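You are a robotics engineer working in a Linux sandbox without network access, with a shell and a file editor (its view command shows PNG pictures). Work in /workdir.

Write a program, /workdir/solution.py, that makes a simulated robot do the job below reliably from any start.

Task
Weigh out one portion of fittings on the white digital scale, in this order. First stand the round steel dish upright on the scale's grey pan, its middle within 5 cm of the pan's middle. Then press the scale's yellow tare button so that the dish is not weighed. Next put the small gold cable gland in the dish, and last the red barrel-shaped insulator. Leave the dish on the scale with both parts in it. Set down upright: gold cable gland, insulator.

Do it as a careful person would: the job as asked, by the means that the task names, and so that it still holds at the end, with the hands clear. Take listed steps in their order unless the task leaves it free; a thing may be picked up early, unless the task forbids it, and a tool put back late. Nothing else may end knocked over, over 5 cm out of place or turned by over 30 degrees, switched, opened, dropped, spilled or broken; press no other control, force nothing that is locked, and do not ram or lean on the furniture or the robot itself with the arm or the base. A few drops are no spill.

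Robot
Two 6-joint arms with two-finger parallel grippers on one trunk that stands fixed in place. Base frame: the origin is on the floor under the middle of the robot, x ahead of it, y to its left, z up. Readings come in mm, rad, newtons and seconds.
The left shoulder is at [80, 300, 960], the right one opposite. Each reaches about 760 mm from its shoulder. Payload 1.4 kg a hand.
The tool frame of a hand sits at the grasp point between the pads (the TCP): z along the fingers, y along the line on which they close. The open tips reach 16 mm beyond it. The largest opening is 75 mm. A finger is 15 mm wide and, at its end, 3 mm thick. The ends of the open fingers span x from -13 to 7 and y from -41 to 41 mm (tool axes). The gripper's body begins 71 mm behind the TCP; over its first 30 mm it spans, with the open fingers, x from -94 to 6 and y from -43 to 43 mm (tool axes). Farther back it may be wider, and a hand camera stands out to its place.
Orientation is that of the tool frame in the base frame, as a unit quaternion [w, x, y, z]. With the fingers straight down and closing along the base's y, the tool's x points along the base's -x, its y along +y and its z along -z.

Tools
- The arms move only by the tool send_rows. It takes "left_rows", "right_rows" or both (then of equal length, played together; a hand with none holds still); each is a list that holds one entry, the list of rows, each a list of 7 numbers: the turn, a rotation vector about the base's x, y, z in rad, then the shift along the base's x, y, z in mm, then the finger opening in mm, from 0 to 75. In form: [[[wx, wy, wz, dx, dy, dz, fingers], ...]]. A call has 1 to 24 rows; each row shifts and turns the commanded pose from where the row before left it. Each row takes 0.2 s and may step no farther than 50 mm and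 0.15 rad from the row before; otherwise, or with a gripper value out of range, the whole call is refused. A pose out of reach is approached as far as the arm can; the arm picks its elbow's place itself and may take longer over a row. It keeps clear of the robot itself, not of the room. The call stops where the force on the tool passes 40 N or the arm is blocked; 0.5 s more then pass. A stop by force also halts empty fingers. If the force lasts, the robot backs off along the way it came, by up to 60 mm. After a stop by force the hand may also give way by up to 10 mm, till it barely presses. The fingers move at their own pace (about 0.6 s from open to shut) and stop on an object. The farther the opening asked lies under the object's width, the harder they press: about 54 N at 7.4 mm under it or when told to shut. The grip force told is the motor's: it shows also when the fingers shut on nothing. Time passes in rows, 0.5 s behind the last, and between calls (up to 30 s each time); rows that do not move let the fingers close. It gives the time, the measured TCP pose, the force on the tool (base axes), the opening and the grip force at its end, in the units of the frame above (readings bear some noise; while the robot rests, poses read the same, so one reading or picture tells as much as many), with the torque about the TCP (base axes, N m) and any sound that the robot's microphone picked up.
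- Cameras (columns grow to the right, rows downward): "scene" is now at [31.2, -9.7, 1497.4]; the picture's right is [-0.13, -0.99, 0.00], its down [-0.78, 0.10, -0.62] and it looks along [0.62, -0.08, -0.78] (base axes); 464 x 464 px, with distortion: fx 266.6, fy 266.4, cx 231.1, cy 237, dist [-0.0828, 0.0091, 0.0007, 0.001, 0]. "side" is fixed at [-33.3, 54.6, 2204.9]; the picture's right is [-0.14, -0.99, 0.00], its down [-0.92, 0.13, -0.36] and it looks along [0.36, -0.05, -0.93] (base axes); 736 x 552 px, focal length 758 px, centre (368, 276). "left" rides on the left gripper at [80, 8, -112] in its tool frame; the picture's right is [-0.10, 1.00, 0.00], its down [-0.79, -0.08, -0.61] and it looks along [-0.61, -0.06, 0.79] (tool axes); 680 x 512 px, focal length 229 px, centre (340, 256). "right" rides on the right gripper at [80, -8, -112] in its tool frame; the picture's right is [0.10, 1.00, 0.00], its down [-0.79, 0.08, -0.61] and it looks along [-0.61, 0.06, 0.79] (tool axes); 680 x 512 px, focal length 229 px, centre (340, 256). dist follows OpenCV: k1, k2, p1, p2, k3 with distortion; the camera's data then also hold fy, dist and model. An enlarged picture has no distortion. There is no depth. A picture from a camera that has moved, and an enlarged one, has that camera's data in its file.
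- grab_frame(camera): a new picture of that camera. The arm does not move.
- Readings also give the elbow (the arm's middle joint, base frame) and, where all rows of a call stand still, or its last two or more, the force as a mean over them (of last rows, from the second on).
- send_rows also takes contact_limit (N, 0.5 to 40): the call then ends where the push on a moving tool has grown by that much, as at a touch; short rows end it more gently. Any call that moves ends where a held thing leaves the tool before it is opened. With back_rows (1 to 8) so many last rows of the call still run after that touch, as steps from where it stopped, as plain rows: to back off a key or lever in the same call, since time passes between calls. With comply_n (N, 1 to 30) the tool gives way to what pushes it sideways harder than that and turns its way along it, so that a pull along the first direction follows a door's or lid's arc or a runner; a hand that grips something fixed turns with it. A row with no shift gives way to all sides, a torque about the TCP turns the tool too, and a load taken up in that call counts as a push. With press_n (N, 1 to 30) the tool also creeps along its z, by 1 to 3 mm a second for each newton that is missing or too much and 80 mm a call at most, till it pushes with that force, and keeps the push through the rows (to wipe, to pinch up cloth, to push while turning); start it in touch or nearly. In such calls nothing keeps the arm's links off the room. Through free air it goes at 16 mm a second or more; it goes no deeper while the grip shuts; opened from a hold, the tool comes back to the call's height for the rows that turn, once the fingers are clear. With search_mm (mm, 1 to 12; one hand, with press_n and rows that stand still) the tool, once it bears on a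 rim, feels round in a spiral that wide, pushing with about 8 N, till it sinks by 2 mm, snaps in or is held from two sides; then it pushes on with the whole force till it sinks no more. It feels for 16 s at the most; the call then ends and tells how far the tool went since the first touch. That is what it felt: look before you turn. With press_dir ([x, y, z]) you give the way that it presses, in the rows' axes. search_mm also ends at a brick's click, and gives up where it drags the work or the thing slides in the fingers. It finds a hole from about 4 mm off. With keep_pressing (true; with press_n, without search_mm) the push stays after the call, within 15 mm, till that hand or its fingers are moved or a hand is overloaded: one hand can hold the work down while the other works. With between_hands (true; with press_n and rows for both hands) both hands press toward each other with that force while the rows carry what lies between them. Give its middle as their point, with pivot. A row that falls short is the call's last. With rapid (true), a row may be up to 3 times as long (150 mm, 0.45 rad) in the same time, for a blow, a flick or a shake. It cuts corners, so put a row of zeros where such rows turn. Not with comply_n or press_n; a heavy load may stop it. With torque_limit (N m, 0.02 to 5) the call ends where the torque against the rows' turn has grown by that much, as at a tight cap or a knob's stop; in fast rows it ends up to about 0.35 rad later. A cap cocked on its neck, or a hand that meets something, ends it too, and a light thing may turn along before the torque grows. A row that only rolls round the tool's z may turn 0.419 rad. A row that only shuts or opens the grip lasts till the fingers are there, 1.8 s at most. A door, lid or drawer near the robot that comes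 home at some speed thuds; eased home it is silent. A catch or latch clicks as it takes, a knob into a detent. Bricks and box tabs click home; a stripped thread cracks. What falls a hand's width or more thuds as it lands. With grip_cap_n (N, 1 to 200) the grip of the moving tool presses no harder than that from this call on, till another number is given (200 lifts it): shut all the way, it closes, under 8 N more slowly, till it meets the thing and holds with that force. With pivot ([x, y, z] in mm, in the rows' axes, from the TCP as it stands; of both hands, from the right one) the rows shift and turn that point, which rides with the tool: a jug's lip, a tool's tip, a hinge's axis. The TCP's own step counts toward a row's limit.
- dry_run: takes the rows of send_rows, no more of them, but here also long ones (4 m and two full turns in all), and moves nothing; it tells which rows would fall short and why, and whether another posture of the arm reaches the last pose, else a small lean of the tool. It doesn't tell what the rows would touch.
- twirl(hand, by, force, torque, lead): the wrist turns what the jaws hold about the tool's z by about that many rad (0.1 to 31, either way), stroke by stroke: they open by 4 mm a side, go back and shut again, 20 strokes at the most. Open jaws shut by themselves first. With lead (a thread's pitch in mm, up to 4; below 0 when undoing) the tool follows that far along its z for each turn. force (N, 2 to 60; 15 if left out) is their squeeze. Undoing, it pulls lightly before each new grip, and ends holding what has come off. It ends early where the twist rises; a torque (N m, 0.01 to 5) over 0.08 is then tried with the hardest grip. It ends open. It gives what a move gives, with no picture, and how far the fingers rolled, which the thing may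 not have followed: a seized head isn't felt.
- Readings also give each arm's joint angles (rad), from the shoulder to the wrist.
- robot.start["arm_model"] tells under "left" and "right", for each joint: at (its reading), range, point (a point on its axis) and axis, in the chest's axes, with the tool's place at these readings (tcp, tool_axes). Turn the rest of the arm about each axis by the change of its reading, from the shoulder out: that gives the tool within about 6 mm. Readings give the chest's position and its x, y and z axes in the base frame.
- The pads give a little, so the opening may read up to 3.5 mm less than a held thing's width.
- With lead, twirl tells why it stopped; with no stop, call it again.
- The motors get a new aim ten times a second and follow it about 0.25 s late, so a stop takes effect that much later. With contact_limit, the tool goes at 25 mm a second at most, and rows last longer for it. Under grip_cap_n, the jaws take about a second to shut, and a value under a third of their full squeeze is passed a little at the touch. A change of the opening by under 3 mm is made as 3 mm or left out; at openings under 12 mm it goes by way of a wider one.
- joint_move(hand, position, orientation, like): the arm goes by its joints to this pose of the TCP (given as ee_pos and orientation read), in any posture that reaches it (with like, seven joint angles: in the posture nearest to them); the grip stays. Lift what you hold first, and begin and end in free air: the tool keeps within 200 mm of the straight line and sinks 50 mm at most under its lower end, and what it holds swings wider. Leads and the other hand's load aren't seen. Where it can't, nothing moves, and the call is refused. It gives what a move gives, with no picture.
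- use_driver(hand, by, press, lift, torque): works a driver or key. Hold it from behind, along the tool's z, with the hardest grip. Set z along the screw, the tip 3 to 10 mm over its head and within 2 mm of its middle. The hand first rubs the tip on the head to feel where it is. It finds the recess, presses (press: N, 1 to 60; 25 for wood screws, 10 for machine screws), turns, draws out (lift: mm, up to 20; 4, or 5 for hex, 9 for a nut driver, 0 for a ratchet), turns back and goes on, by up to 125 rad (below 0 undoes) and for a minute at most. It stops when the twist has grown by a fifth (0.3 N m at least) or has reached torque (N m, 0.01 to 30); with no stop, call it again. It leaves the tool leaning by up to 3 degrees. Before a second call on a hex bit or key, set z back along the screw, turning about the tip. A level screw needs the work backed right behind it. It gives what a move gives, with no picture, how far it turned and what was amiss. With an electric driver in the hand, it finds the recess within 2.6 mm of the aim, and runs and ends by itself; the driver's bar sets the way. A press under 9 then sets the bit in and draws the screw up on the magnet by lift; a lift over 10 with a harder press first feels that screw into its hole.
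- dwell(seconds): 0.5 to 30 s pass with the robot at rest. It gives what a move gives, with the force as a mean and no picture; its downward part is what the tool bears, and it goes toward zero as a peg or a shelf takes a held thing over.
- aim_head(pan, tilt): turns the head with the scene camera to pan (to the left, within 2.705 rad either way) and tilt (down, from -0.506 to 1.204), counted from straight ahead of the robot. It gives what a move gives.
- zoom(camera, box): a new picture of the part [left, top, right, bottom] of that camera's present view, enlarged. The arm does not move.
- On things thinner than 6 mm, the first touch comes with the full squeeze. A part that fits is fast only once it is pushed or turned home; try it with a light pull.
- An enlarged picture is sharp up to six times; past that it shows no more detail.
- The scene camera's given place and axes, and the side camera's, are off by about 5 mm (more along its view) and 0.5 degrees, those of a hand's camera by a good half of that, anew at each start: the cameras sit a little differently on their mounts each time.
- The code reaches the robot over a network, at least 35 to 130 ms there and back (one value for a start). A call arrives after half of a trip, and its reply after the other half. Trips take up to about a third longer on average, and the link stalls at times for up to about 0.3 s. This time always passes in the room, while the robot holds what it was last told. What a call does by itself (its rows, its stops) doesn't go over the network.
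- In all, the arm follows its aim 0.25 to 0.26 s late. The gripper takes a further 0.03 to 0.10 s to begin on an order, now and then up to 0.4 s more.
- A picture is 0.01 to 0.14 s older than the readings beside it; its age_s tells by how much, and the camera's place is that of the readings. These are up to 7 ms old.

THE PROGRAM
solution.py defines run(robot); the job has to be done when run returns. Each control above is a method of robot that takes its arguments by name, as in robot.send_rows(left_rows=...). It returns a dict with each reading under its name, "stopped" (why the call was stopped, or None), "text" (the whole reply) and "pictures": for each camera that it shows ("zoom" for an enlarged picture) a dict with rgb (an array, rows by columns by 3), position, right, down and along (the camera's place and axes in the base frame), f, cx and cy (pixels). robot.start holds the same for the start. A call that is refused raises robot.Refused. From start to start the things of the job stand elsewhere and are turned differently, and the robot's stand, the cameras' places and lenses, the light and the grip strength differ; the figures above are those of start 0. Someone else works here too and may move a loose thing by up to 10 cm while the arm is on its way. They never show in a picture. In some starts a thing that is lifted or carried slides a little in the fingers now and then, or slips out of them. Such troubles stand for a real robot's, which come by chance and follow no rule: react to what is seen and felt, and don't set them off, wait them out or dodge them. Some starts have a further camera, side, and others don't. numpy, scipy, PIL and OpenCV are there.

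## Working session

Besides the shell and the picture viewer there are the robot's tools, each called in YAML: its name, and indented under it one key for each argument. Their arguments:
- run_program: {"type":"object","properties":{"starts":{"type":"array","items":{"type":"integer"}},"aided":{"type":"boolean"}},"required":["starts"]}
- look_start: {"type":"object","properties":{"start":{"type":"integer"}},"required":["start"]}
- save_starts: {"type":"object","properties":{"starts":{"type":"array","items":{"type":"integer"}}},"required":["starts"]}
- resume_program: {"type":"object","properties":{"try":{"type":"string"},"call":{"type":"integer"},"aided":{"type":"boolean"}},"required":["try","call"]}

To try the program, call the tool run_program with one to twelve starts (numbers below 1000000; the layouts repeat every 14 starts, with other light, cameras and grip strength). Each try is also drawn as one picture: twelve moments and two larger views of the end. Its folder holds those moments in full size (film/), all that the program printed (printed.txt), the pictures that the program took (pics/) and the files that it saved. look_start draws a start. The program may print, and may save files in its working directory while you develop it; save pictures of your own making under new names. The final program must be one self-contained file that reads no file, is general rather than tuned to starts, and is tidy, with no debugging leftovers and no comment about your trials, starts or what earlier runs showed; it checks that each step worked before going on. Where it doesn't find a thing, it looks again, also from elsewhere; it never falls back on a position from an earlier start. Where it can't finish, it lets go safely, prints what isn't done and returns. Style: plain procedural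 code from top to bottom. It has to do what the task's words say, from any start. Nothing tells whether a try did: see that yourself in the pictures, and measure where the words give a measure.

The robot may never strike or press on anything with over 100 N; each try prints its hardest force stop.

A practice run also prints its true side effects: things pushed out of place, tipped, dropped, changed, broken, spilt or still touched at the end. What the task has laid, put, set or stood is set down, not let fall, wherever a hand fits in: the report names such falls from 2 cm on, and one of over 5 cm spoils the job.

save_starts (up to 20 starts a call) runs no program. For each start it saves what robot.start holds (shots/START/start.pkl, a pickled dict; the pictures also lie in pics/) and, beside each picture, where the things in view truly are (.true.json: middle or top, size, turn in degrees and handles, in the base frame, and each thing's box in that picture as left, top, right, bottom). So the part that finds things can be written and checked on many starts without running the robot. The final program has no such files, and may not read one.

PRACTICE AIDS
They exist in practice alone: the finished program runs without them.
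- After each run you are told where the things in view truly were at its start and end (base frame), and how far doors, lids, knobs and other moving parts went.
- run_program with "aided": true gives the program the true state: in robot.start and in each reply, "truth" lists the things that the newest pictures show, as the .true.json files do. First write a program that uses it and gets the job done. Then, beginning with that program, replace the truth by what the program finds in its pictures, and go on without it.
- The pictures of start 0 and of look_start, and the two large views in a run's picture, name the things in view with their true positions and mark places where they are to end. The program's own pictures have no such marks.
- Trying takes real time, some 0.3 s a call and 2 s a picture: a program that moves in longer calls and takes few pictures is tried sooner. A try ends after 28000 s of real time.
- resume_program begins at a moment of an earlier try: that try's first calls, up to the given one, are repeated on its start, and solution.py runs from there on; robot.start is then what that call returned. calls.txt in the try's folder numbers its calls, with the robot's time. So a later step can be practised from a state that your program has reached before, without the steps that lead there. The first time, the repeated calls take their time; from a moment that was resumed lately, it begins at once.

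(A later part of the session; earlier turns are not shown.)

View /workdir/runs/026_start57/film.png

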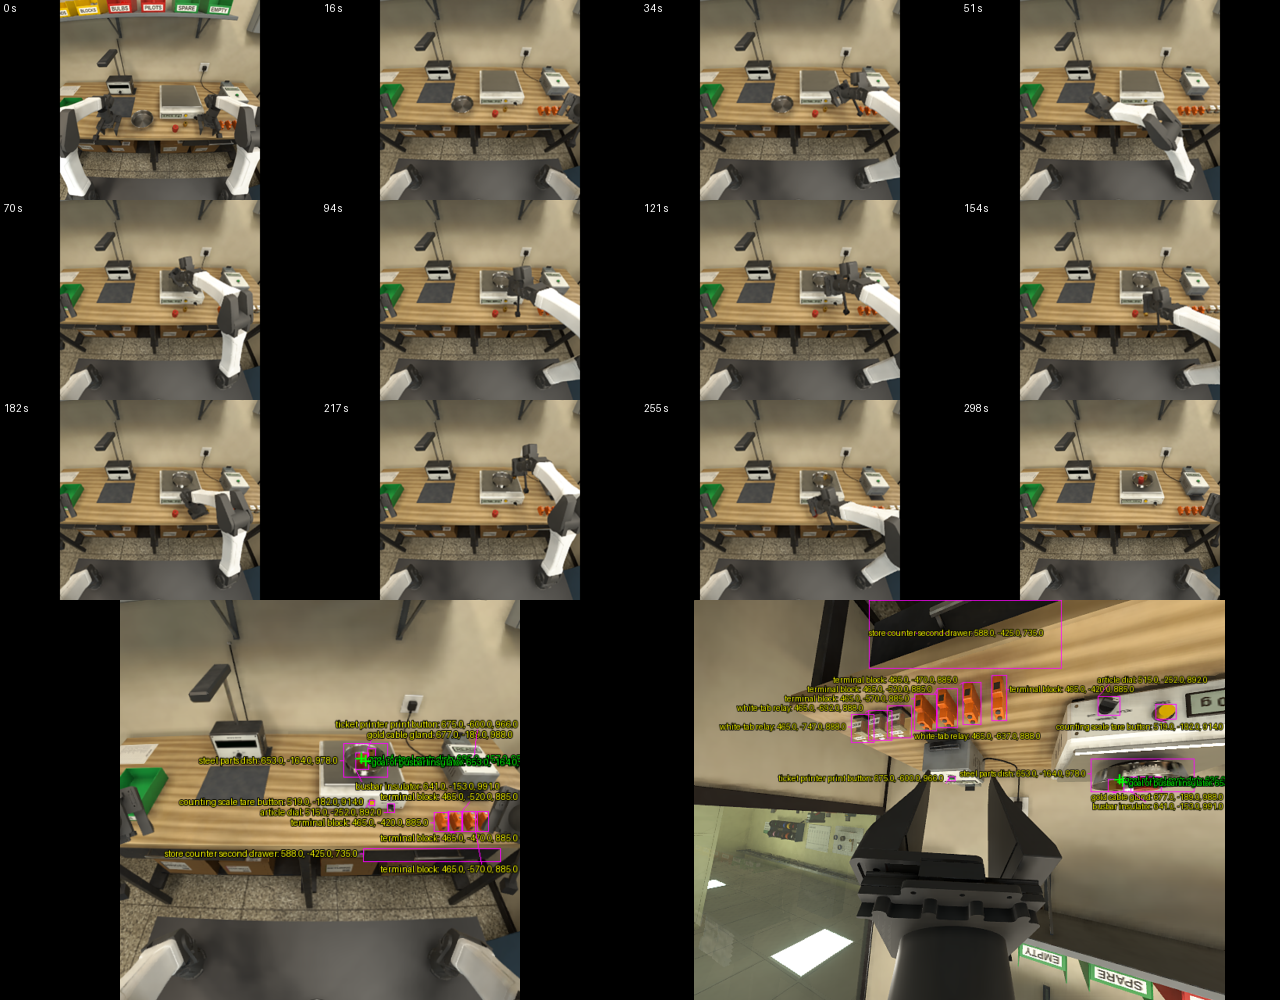

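View /workdir/runs/026_start63/film.png

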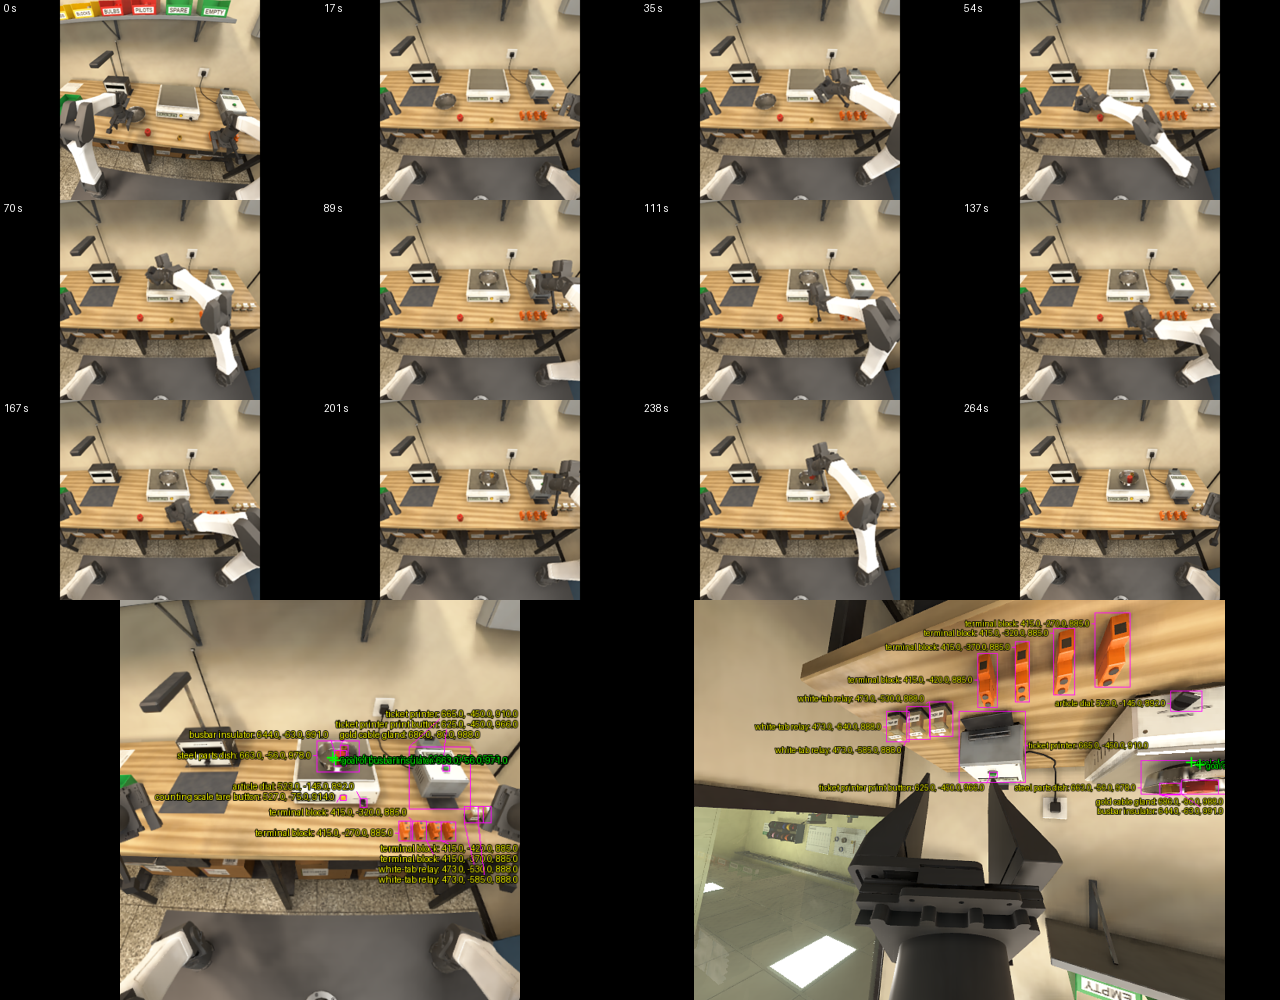

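```bash
cd /workdir && cut -c1-220 runs/026_start57/calls.txt; echo; cut -c1-220 runs/026_start63/calls.txt
```

```text
1 4.8 s send_rows
2 9.8 s send_rows
3 11.0 s aim_head
4 11.1 s grab_frame
5 11.2 s zoom
6 11.3 s zoom
7 11.5 s zoom
8 11.6 s zoom
9 11.7 s zoom
10 11.8 s zoom
11 11.9 s zoom
12 12.1 s zoom
13 14.7 s zoom
14 15.4 s zoom
15 16.2 s zoom
16 16.6 s zoom
17 16.8 s zoom
18 16.9 s zoom
19 17.0 s zoom
20 17.2 s zoom
21 17.6 s zoom
22 22.7 s send_rows
23 23.8 s dwell
24 23.9 s grab_frame
25 27.2 s send_rows
26 28.3 s dwell
27 28.4 s grab_frame
28 33.6 s send_rows
29 34.7 s dwell
30 34.8 s grab_frame
31 40.4 s send_rows
32 42.9 s send_rows
33 43.9 s dwell
34 44.0 s grab_frame
35 45.9 s send_rows
36 46.7 s send_rows
37 47.8 s dwell
38 47.9 s grab_frame
39 49.3 s send_rows
40 50.1 s send_rows
41 50.9 s send_rows
42 51.7 s send_rows
43 52.6 s send_rows
44 53.4 s send_rows
45 54.2 s send_rows
46 55.1 s send_rows
47 56.7 s send_rows
48 59.1 s send_rows
49 64.8 s send_rows
50 66.4 s send_rows
51 67.6 s send_rows
52 68.4 s send_rows
53 69.2 s send_rows
54 70.0 s send_rows
55 70.8 s send_rows
56 73.4 s send_rows
57 74.7 s send_rows
58 76.7 s send_rows
59 78.7 s send_rows
60 84.1 s send_rows
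61 87.1 s send_rows
62 87.2 s zoom
63 87.5 s zoom
64 87.9 s zoom
65 93.6 s send_rows
66 94.8 s send_rows
67 95.9 s dwell
68 96.0 s grab_frame
69 97.9 s send_rows
70 99.0 s dwell
71 99.1 s grab_frame
72 100.1 s send_rows
73 100.9 s send_rows
74 101.7 s send_rows
75 102.5 s send_rows
76 103.4 s send_rows
77 104.8 s send_rows
78 106.0 s send_rows
79 111.4 s send_rows
80 112.8 s send_rows
81 112.9 s zoom
82 113.0 s zoom
83 113.3 s zoom
84 113.7 s zoom
85 120.7 s send_rows
86 122.1 s send_rows
87 123.2 s dwell
88 123.3 s grab_frame
89 124.8 s send_rows
90 125.6 s send_rows
91 126.7 s dwell
92 126.8 s grab_frame
93 128.0 s send_rows
94 129.7 s send_rows
95 131.1 s send_rows
96 133.3 s send_rows
97 138.7 s send_rows
98 139.9 s send_rows
99 140.0 s zoom
100 140.3 s zoom
101 140.6 s zoom
102 143.5 s zoom
103 143.6 s zoom
104 143.7 s zoom
105 154.0 s send_rows
106 154.8 s send_rows
107 155.9 s dwell
108 156.0 s grab_frame
109 157.5 s send_rows
110 158.3 s send_rows
111 159.4 s dwell
112 159.7 s grab_frame
113 161.0 s send_rows
114 161.8 s send_rows
115 162.6 s send_rows
116 163.4 s send_rows
117 165.0 s send_rows
118 166.4 s send_rows
119 171.9 s send_rows
120 172.9 s send_rows
121 177.1 s send_rows
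122 178.1 s send_rows
123 178.9 s send_rows
124 181.5 s send_rows
125 182.3 s send_rows
126 183.9 s send_rows
127 185.9 s send_rows
128 191.5 s send_rows
129 195.1 s send_rows
130 195.2 s zoom
131 195.5 s zoom
132 195.9 s zoom
133 202.2 s send_rows
134 203.5 s dwell
135 203.6 s grab_frame
136 205.1 s send_rows
137 205.9 s send_rows
138 207.0 s dwell
139 207.1 s grab_frame
140 208.4 s send_rows
141 210.0 s send_rows
142 211.4 s send_rows
143 216.9 s send_rows
144 218.6 s send_rows
145 219.7 s dwell
146 219.8 s grab_frame
147 222.0 s send_rows
148 223.2 s send_rows
149 224.0 s send_rows
150 224.8 s send_rows
151 225.6 s send_rows
152 226.4 s send_rows
153 229.1 s send_rows
154 230.2 s send_rows
155 231.9 s send_rows
156 233.7 s send_rows
157 239.1 s send_rows
158 241.9 s send_rows
159 242.0 s zoom
160 242.4 s zoom
161 242.7 s zoom
162 250.2 s send_rows
163 252.2 s send_rows
164 253.3 s dwell
165 253.4 s grab_frame
166 254.9 s send_rows
167 255.8 s send_rows
168 256.9 s dwell
169 257.0 s grab_frame
170 258.3 s send_rows
171 259.1 s send_rows
172 259.9 s send_rows
173 260.7 s send_rows
174 261.5 s send_rows
175 262.3 s send_rows
176 263.9 s send_rows
177 265.1 s send_rows
178 270.6 s send_rows
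179 271.4 s send_rows
180 272.6 s dwell
181 272.6 s grab_frame
182 275.0 s send_rows
183 276.1 s send_rows
184 276.9 s send_rows
185 277.7 s send_rows
186 278.5 s send_rows
187 279.4 s send_rows
188 280.2 s send_rows
189 281.0 s send_rows
190 281.8 s send_rows
191 284.4 s send_rows
192 285.6 s send_rows
193 287.2 s send_rows
194 288.9 s send_rows
195 294.3 s send_rows
196 296.9 s send_rows
197 297.0 s zoom
198 297.3 s zoom
199 297.7 s zoom

1 4.8 s send_rows
2 9.9 s send_rows
3 11.2 s aim_head
4 11.3 s grab_frame
5 11.4 s zoom
6 11.6 s zoom
7 11.7 s zoom
8 11.8 s zoom
9 12.0 s zoom
10 12.2 s zoom
11 12.3 s zoom
12 12.5 s zoom
13 15.1 s zoom
14 15.8 s zoom
15 16.7 s zoom
16 17.2 s zoom
17 17.4 s zoom
18 17.5 s zoom
19 17.7 s zoom
20 17.9 s zoom
21 18.4 s zoom
22 24.5 s send_rows
23 25.6 s dwell
24 25.7 s grab_frame
25 28.8 s send_rows
26 29.9 s dwell
27 30.0 s grab_frame
28 35.1 s send_rows
29 36.2 s dwell
30 36.3 s grab_frame
31 42.0 s send_rows
32 44.2 s send_rows
33 45.4 s dwell
34 45.5 s grab_frame
35 47.3 s send_rows
36 48.4 s send_rows
37 49.2 s send_rows
38 50.0 s send_rows
39 50.9 s send_rows
40 52.1 s dwell
41 52.2 s grab_frame
42 53.9 s send_rows
43 55.0 s send_rows
44 55.8 s send_rows
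45 56.6 s send_rows
46 57.6 s send_rows
47 58.4 s send_rows
48 59.2 s send_rows
49 60.2 s send_rows
50 61.8 s send_rows
51 64.4 s send_rows
52 70.1 s send_rows
53 71.9 s send_rows
54 73.1 s send_rows
55 74.0 s send_rows
56 74.8 s send_rows
57 77.4 s send_rows
58 78.7 s send_rows
59 81.1 s send_rows
60 83.2 s send_rows
61 88.6 s send_rows
62 92.6 s send_rows
63 92.8 s zoom
64 93.1 s zoom
65 93.5 s zoom
66 99.2 s send_rows
67 101.9 s send_rows
68 103.0 s dwell
69 103.1 s grab_frame
70 105.0 s send_rows
71 106.1 s dwell
72 106.3 s grab_frame
73 107.4 s send_rows
74 108.2 s send_rows
75 109.1 s send_rows
76 109.9 s send_rows
77 110.8 s send_rows
78 112.2 s send_rows
79 113.2 s send_rows
80 118.7 s send_rows
81 121.5 s send_rows
82 121.6 s zoom
83 121.8 s zoom
84 122.1 s zoom
85 122.5 s zoom
86 129.2 s send_rows
87 131.1 s send_rows
88 132.2 s dwell
89 132.3 s grab_frame
90 133.8 s send_rows
91 135.0 s dwell
92 135.1 s grab_frame
93 136.6 s send_rows
94 138.4 s send_rows
95 139.8 s send_rows
96 142.4 s send_rows
97 147.9 s send_rows
98 150.1 s send_rows
99 150.2 s zoom
100 150.6 s zoom
101 150.9 s zoom
102 157.7 s send_rows
103 159.9 s send_rows
104 161.2 s dwell
105 161.3 s grab_frame
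106 162.8 s send_rows
107 163.9 s dwell
108 164.1 s grab_frame
109 165.6 s send_rows
110 167.2 s send_rows
111 168.6 s send_rows
112 174.1 s send_rows
113 176.2 s send_rows
114 177.3 s dwell
115 177.4 s grab_frame
116 179.8 s send_rows
117 181.1 s send_rows
118 181.9 s send_rows
119 182.7 s send_rows
120 183.6 s send_rows
121 184.4 s send_rows
122 185.3 s send_rows
123 186.1 s send_rows
124 187.2 s send_rows
125 190.0 s send_rows
126 191.2 s send_rows
127 193.2 s send_rows
128 195.1 s send_rows
129 200.5 s send_rows
130 204.1 s send_rows
131 204.3 s zoom
132 204.6 s zoom
133 205.0 s zoom
134 211.9 s send_rows
135 217.5 s send_rows
136 218.5 s send_rows
137 219.6 s dwell
138 219.8 s grab_frame
139 221.2 s send_rows
140 222.1 s send_rows
141 223.0 s send_rows
142 224.1 s dwell
143 224.3 s grab_frame
144 225.5 s send_rows
145 226.3 s send_rows
146 228.1 s send_rows
147 229.8 s send_rows
148 235.4 s send_rows
149 238.0 s send_rows
150 239.1 s dwell
151 239.3 s grab_frame
152 241.5 s send_rows
153 242.7 s send_rows
154 243.5 s send_rows
155 244.3 s send_rows
156 245.3 s send_rows
157 246.3 s send_rows
158 247.1 s send_rows
159 249.7 s send_rows
160 251.0 s send_rows
161 252.6 s send_rows
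162 254.4 s send_rows
163 259.9 s send_rows
164 263.5 s send_rows
165 263.6 s zoom
166 264.0 s zoom
167 264.4 s zoom
```

```bash
cd /workdir && ls runs/026_start57/pics | tail -12; ls runs/026_start57/film; python3 - <<'E'
import glob,os
from PIL import Image, ImageDraw
tiles=[]
for s in range(54,66):
    p=sorted(glob.glob(f'runs/026_start{s}/pics/*zoom*.png'))
    print(s,[ (os.path.basename(x),Image.open(x).size) for x in p[-3:]])
    tiles.append([Image.open(x).convert('RGB') for x in p[-3:]])
W=400
sheet=Image.new('RGB',(W*4,W*3))
for i,t in enumerate(tiles):
    im=t[0].resize((W,W)); ImageDraw.Draw(im).text((4,4),str(54+i),fill=(0,255,0))
    sheet.paste(im,((i%4)*W,(i//4)*W))
sheet.save('/tmp/end026.png')
E
```

```text
194_right.json
194_right.png
199_right.json
199_right.png
212_right.json
212_right.png
229_zoom.json
229_zoom.png
230_zoom.json
230_zoom.png
231_zoom.json
231_zoom.png
00_0s.png
01_16s.png
02_34s.png
03_51s.png
04_70s.png
05_94s.png
06_121s.png
07_154s.png
08_182s.png
09_217s.png
10_255s.png
11_298s.png
54 [('178_zoom.png', (464, 464)), ('179_zoom.png', (464, 464)), ('180_zoom.png', (464, 464))]
55 [('177_zoom.png', (464, 464)), ('178_zoom.png', (464, 464)), ('179_zoom.png', (464, 464))]
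56 [('160_zoom.png', (464, 464)), ('161_zoom.png', (464, 464)), ('162_zoom.png', (464, 464))]
57 [('229_zoom.png', (464, 464)), ('230_zoom.png', (464, 464)), ('231_zoom.png', (464, 464))]
58 [('163_zoom.png', (464, 464)), ('164_zoom.png', (464, 464)), ('165_zoom.png', (464, 464))]
59 [('177_zoom.png', (464, 464)), ('178_zoom.png', (464, 464)), ('179_zoom.png', (464, 464))]
60 [('161_zoom.png', (464, 464)), ('162_zoom.png', (464, 464)), ('163_zoom.png', (464, 464))]
61 [('167_zoom.png', (464, 464)), ('168_zoom.png', (464, 464)), ('169_zoom.png', (464, 464))]
62 [('168_zoom.png', (464, 464)), ('169_zoom.png', (464, 464)), ('170_zoom.png', (464, 464))]
63 [('195_zoom.png', (464, 464)), ('196_zoom.png', (464, 464)), ('197_zoom.png', (464, 464))]
64 [('162_zoom.png', (464, 464)), ('163_zoom.png', (464, 464)), ('164_zoom.png', (464, 464))]
65 [('172_zoom.png', (464, 464)), ('173_zoom.png', (464, 464)), ('174_zoom.png', (464, 464))]
```

View /tmp/end026.png

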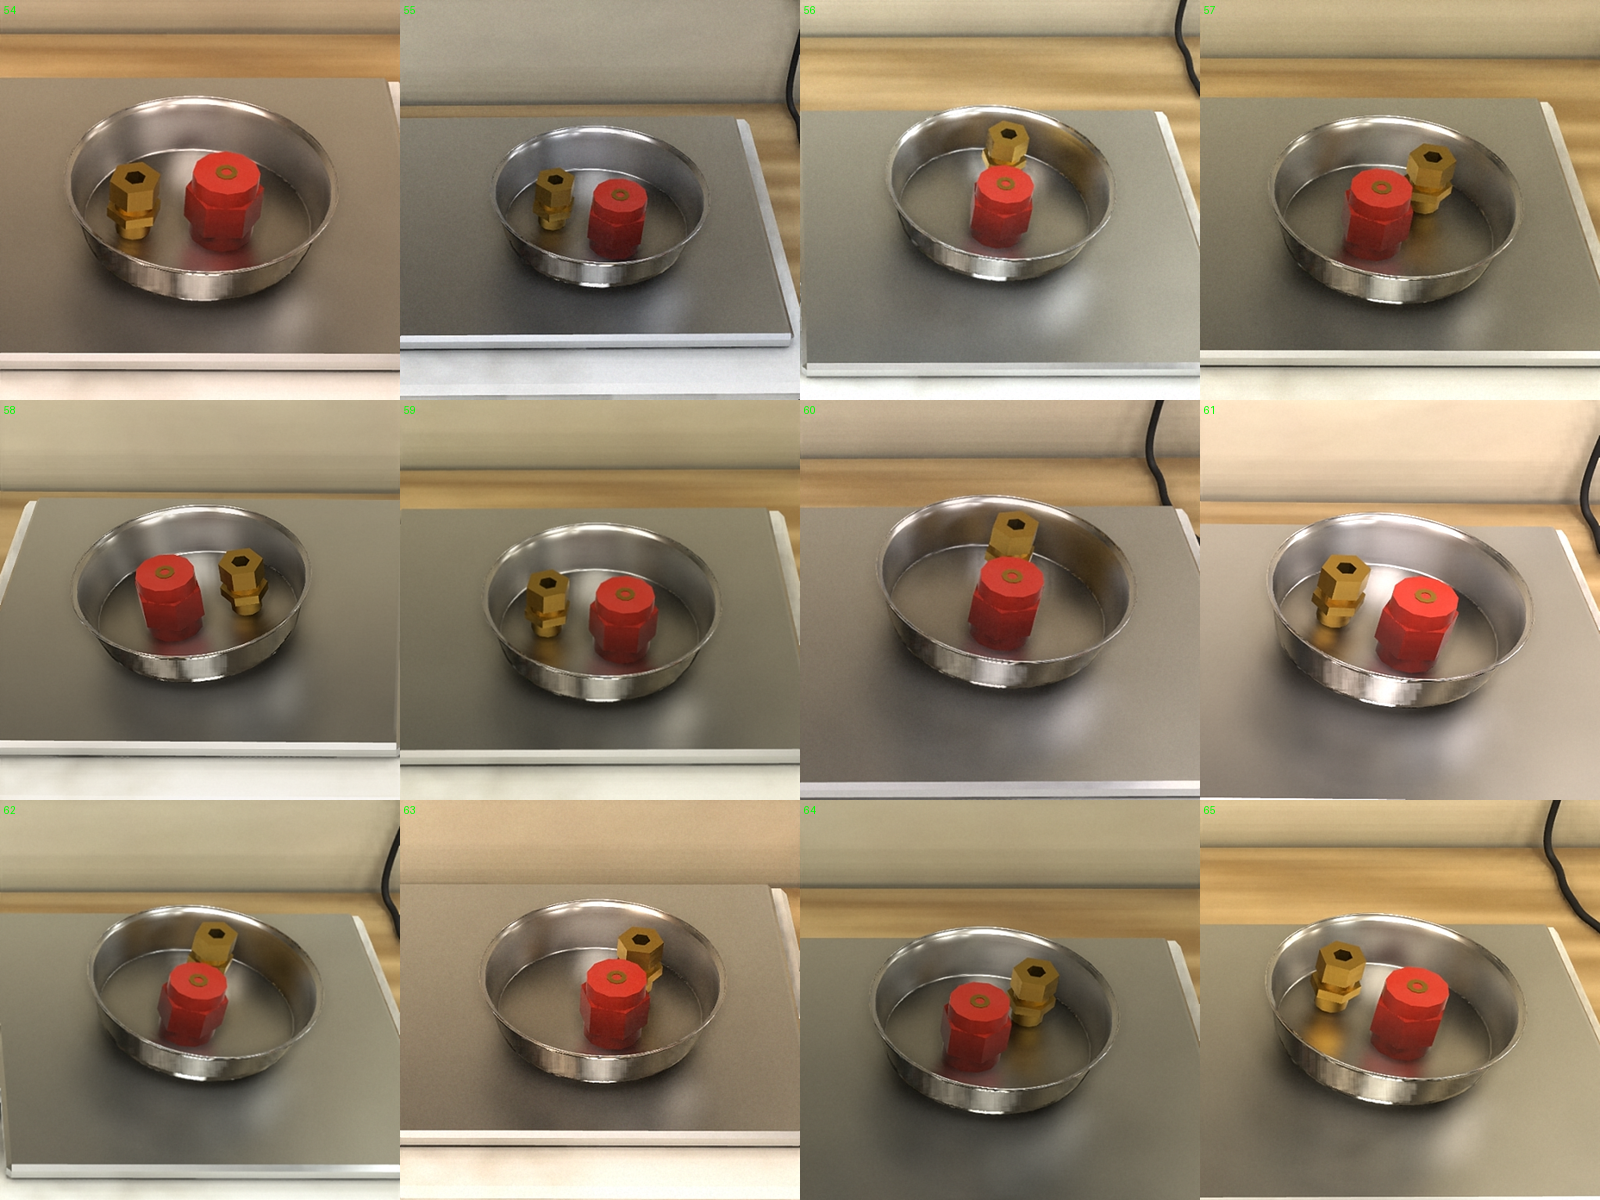

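```bash
cd /workdir && python3 - <<'E'
import glob,os,re
from PIL import Image, ImageDraw
def groups(s):
    p=sorted(glob.glob(f'runs/026_start{s}/pics/*_zoom.png'))
    n=[int(os.path.basename(x)[:3]) for x in p]
    g=[[p[0]]]
    for a,b,x in zip(n,n[1:],p[1:]):
        if b-a<=1: g[-1].append(x)
        else: g.append([x])
    return g
W=300
sheet=Image.new('RGB',(W*4,W*4))
for i,s in enumerate(range(54,66)):
    g=groups(s); print(s,[len(x) for x in g])
    four=[x for x in g[1:] if len(x)==4]
    im=Image.open(four[0][0]).convert('RGB').resize((W,W)); ImageDraw.Draw(im).text((4,4),str(s),fill=(0,255,0))
    sheet.paste(im,((i%4)*W,(i//4)*W))
k=0
for s in (57,63):
    g=groups(s)
    j=[i for i,x in enumerate(g) if i and len(x)==4][0]
    for x in (g[j+1][0],g[j+1][-1]):
        im=Image.open(x).convert('RGB').resize((W,W)); ImageDraw.Draw(im).text((4,4),f'{s} after slip',fill=(0,255,0))
        sheet.paste(im,(k*W,3*W)); k+=1
sheet.save('/tmp/tare026.png')
E
sed -n 1,40p solution.py; grep -n "open(\|pickle\|truth\|imwrite\|\.save(" solution.py
```

```text
54 [15, 2, 3, 4, 3, 3]
55 [15, 2, 3, 4, 3, 3]
56 [17, 3, 4, 3, 3]
57 [11, 6, 3, 4, 6, 3, 3, 3]
58 [12, 5, 3, 4, 3, 3]
59 [17, 3, 4, 3, 3]
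60 [11, 6, 3, 4, 3, 3]
61 [13, 5, 3, 4, 3, 3]
62 [15, 2, 3, 4, 3, 3]
63 [11, 6, 3, 4, 3, 3, 3]
64 [11, 6, 3, 4, 3, 3]
65 [14, 4, 3, 4, 3, 3]
"""Weigh out one portion of fittings: dish on the scale, tare, then gland and insulator into the dish.

The scale's front panel is the landmark for everything. The head camera places the things
relative to it, and each hand camera uses it to learn where its hand truly is.
Lengths are in mm, in the base frame. A pose of a hand is a pair (position, rotation matrix).
A place of a thing is a pair (middle of its underside, direction from there to its top).
"""
import cv2
import numpy as np
from scipy import ndimage
from scipy.optimize import least_squares
from scipy.spatial import cKDTree
from scipy.spatial.transform import Rotation

STEPS = {"dish": "stand the dish on the pan", "tare": "tare the scale",
         "gland": "stand the gland in the dish", "insulator": "stand the insulator in the dish"}
UP = np.array([0.0, 0.0, 1.0])
SIDE = {"left": 1, "right": -1}
COUNTER_Z = 860.0
WOOD = np.array([1.0, 0.815, 0.555])

# The arm: the place of its upright axis, its links, and its wrist's middle in tool axes.
ARM_X, ARM_Y, SHOULDER_Z, SHOULDER_OUT = 60.0, 300.0, 960.0, 20.0
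UPPER_ARM, FOREARM, FOREARM_KINK, WRIST_LINK = 264.0, 252.2, 0.240, 74.0
WRIST = np.array([-44.0, 0.0, -166.3])
FINGERTIPS = np.array([[6.0, -38.8, 16.0], [6.0, 38.8, 16.0]])
HAND_CAMERA = np.array([80.0, 0.0, -112.0])
PRESS_POINT = np.array([-4.0, 0.0, 16.0])
OPEN = 75.0
JOINT_STIFFNESS = np.array([80.0, 80.0, 80.0, 10.0, 10.0, 10.0]) * 1000

# The scale, from the point of the counter under the middle of its front: x inward, y left, z up.
PAN = np.array([160.0, 0.0, 97.0])
BUTTON = np.array([-11.0, -25.0, 54.0])
BUTTON_BLOB = np.array([-6.4, -25.0, 54.0])
SCREWS = np.array([[-0.5, y, z] for y in (138.0, -138.0) for z in (19.9, 71.4)])
FRAME_X, FRAME_Y, FRAME_Z = -1.9, (3.0, 138.0), (28.5, 62.5)
SCALE_BOXES = [((45, -125, 0), (275, 125, 97)), ((0, -150, 0), (300, 150, 82)),
               ((-22, -115, 10), (0, -80, 46)), ((-11, -37, 42), (0, -13, 66))]
```

View /tmp/tare026.png

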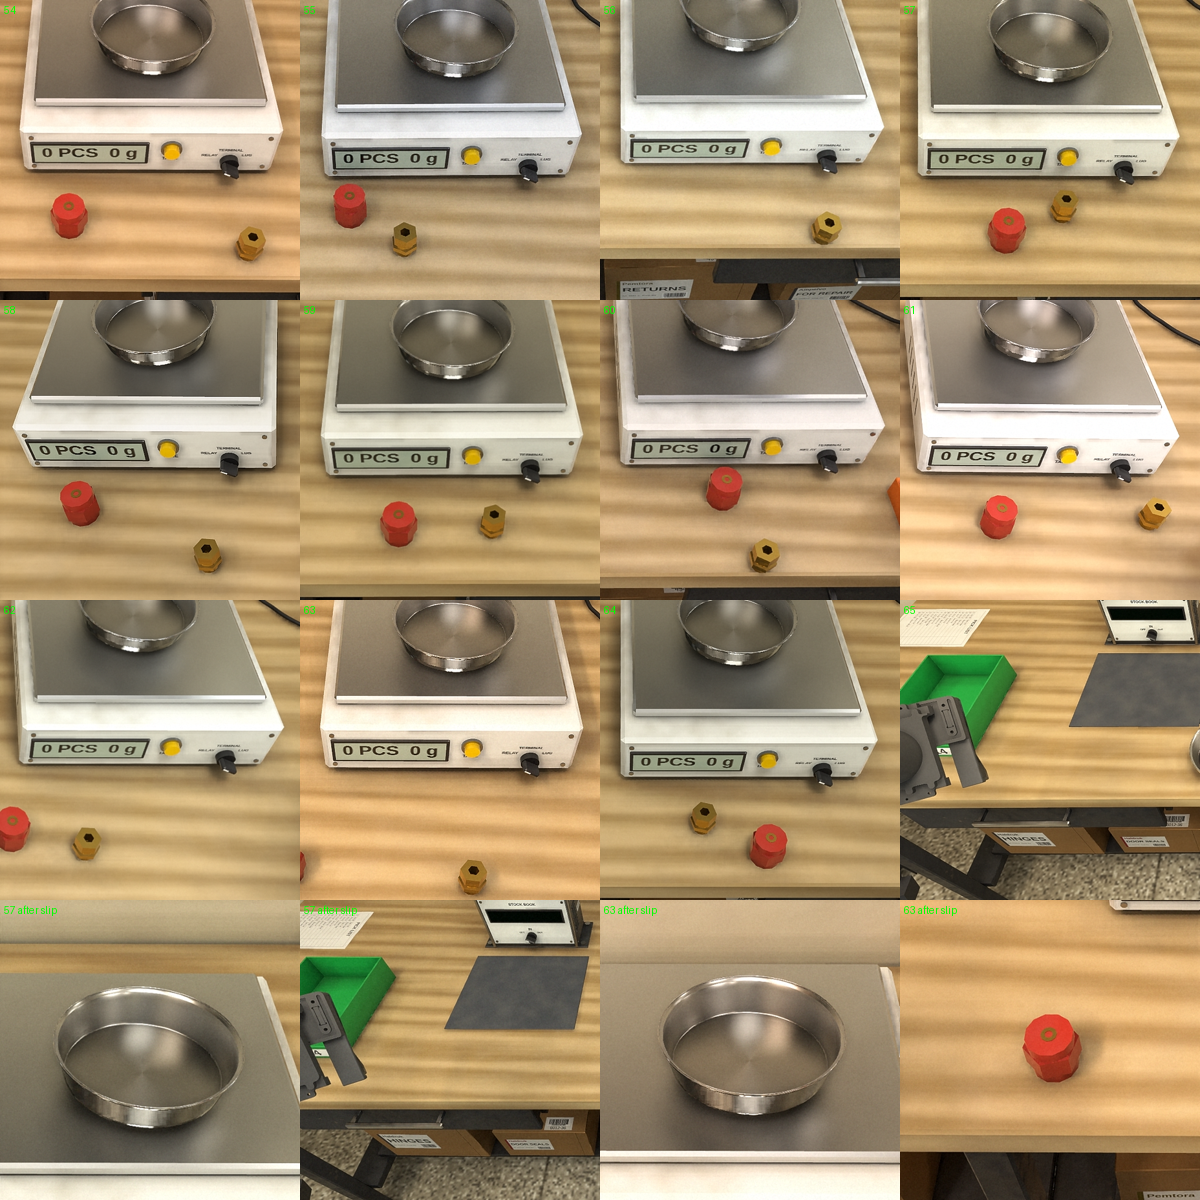

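```bash
cd /workdir && python3 - <<'E'
import glob,os
from PIL import Image, ImageDraw
def groups(s):
    p=sorted(glob.glob(f'runs/026_start{s}/pics/*_zoom.png'))
    n=[int(os.path.basename(x)[:3]) for x in p]
    g=[[p[0]]]
    for a,b,x in zip(n,n[1:],p[1:]):
        if b-a<=1: g[-1].append(x)
        else: g.append([x])
    return g
L=[('65 tare',groups(65)[3][0])]+[('57',x) for x in groups(57)[4][1:5]]+[('57 next',x) for x in groups(57)[5][1:2]]+[('63',x) for x in groups(63)[4][1:]]
W=320
sheet=Image.new('RGB',(W*4,W*2))
for i,(t,x) in enumerate(L):
    im=Image.open(x).convert('RGB').resize((W,W)); ImageDraw.Draw(im).text((4,4),t,fill=(0,255,0))
    sheet.paste(im,((i%4)*W,(i//4)*W))
sheet.save('/tmp/slip026.png')
E
```

```text
(no output)
```

View /tmp/slip026.png

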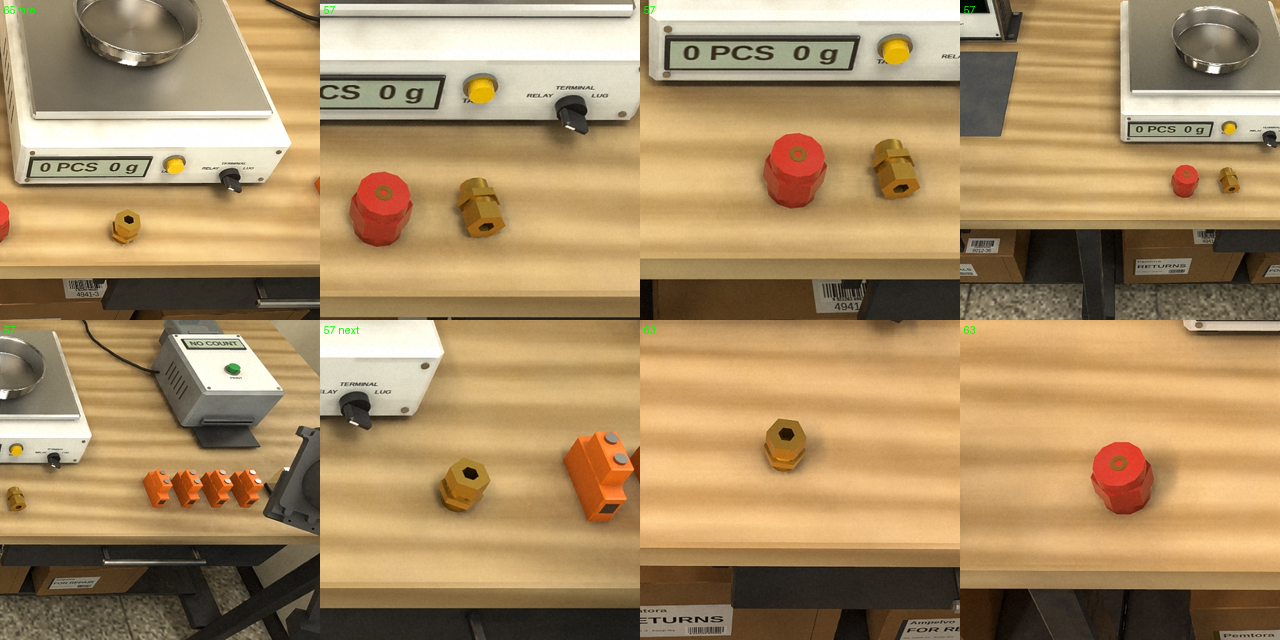

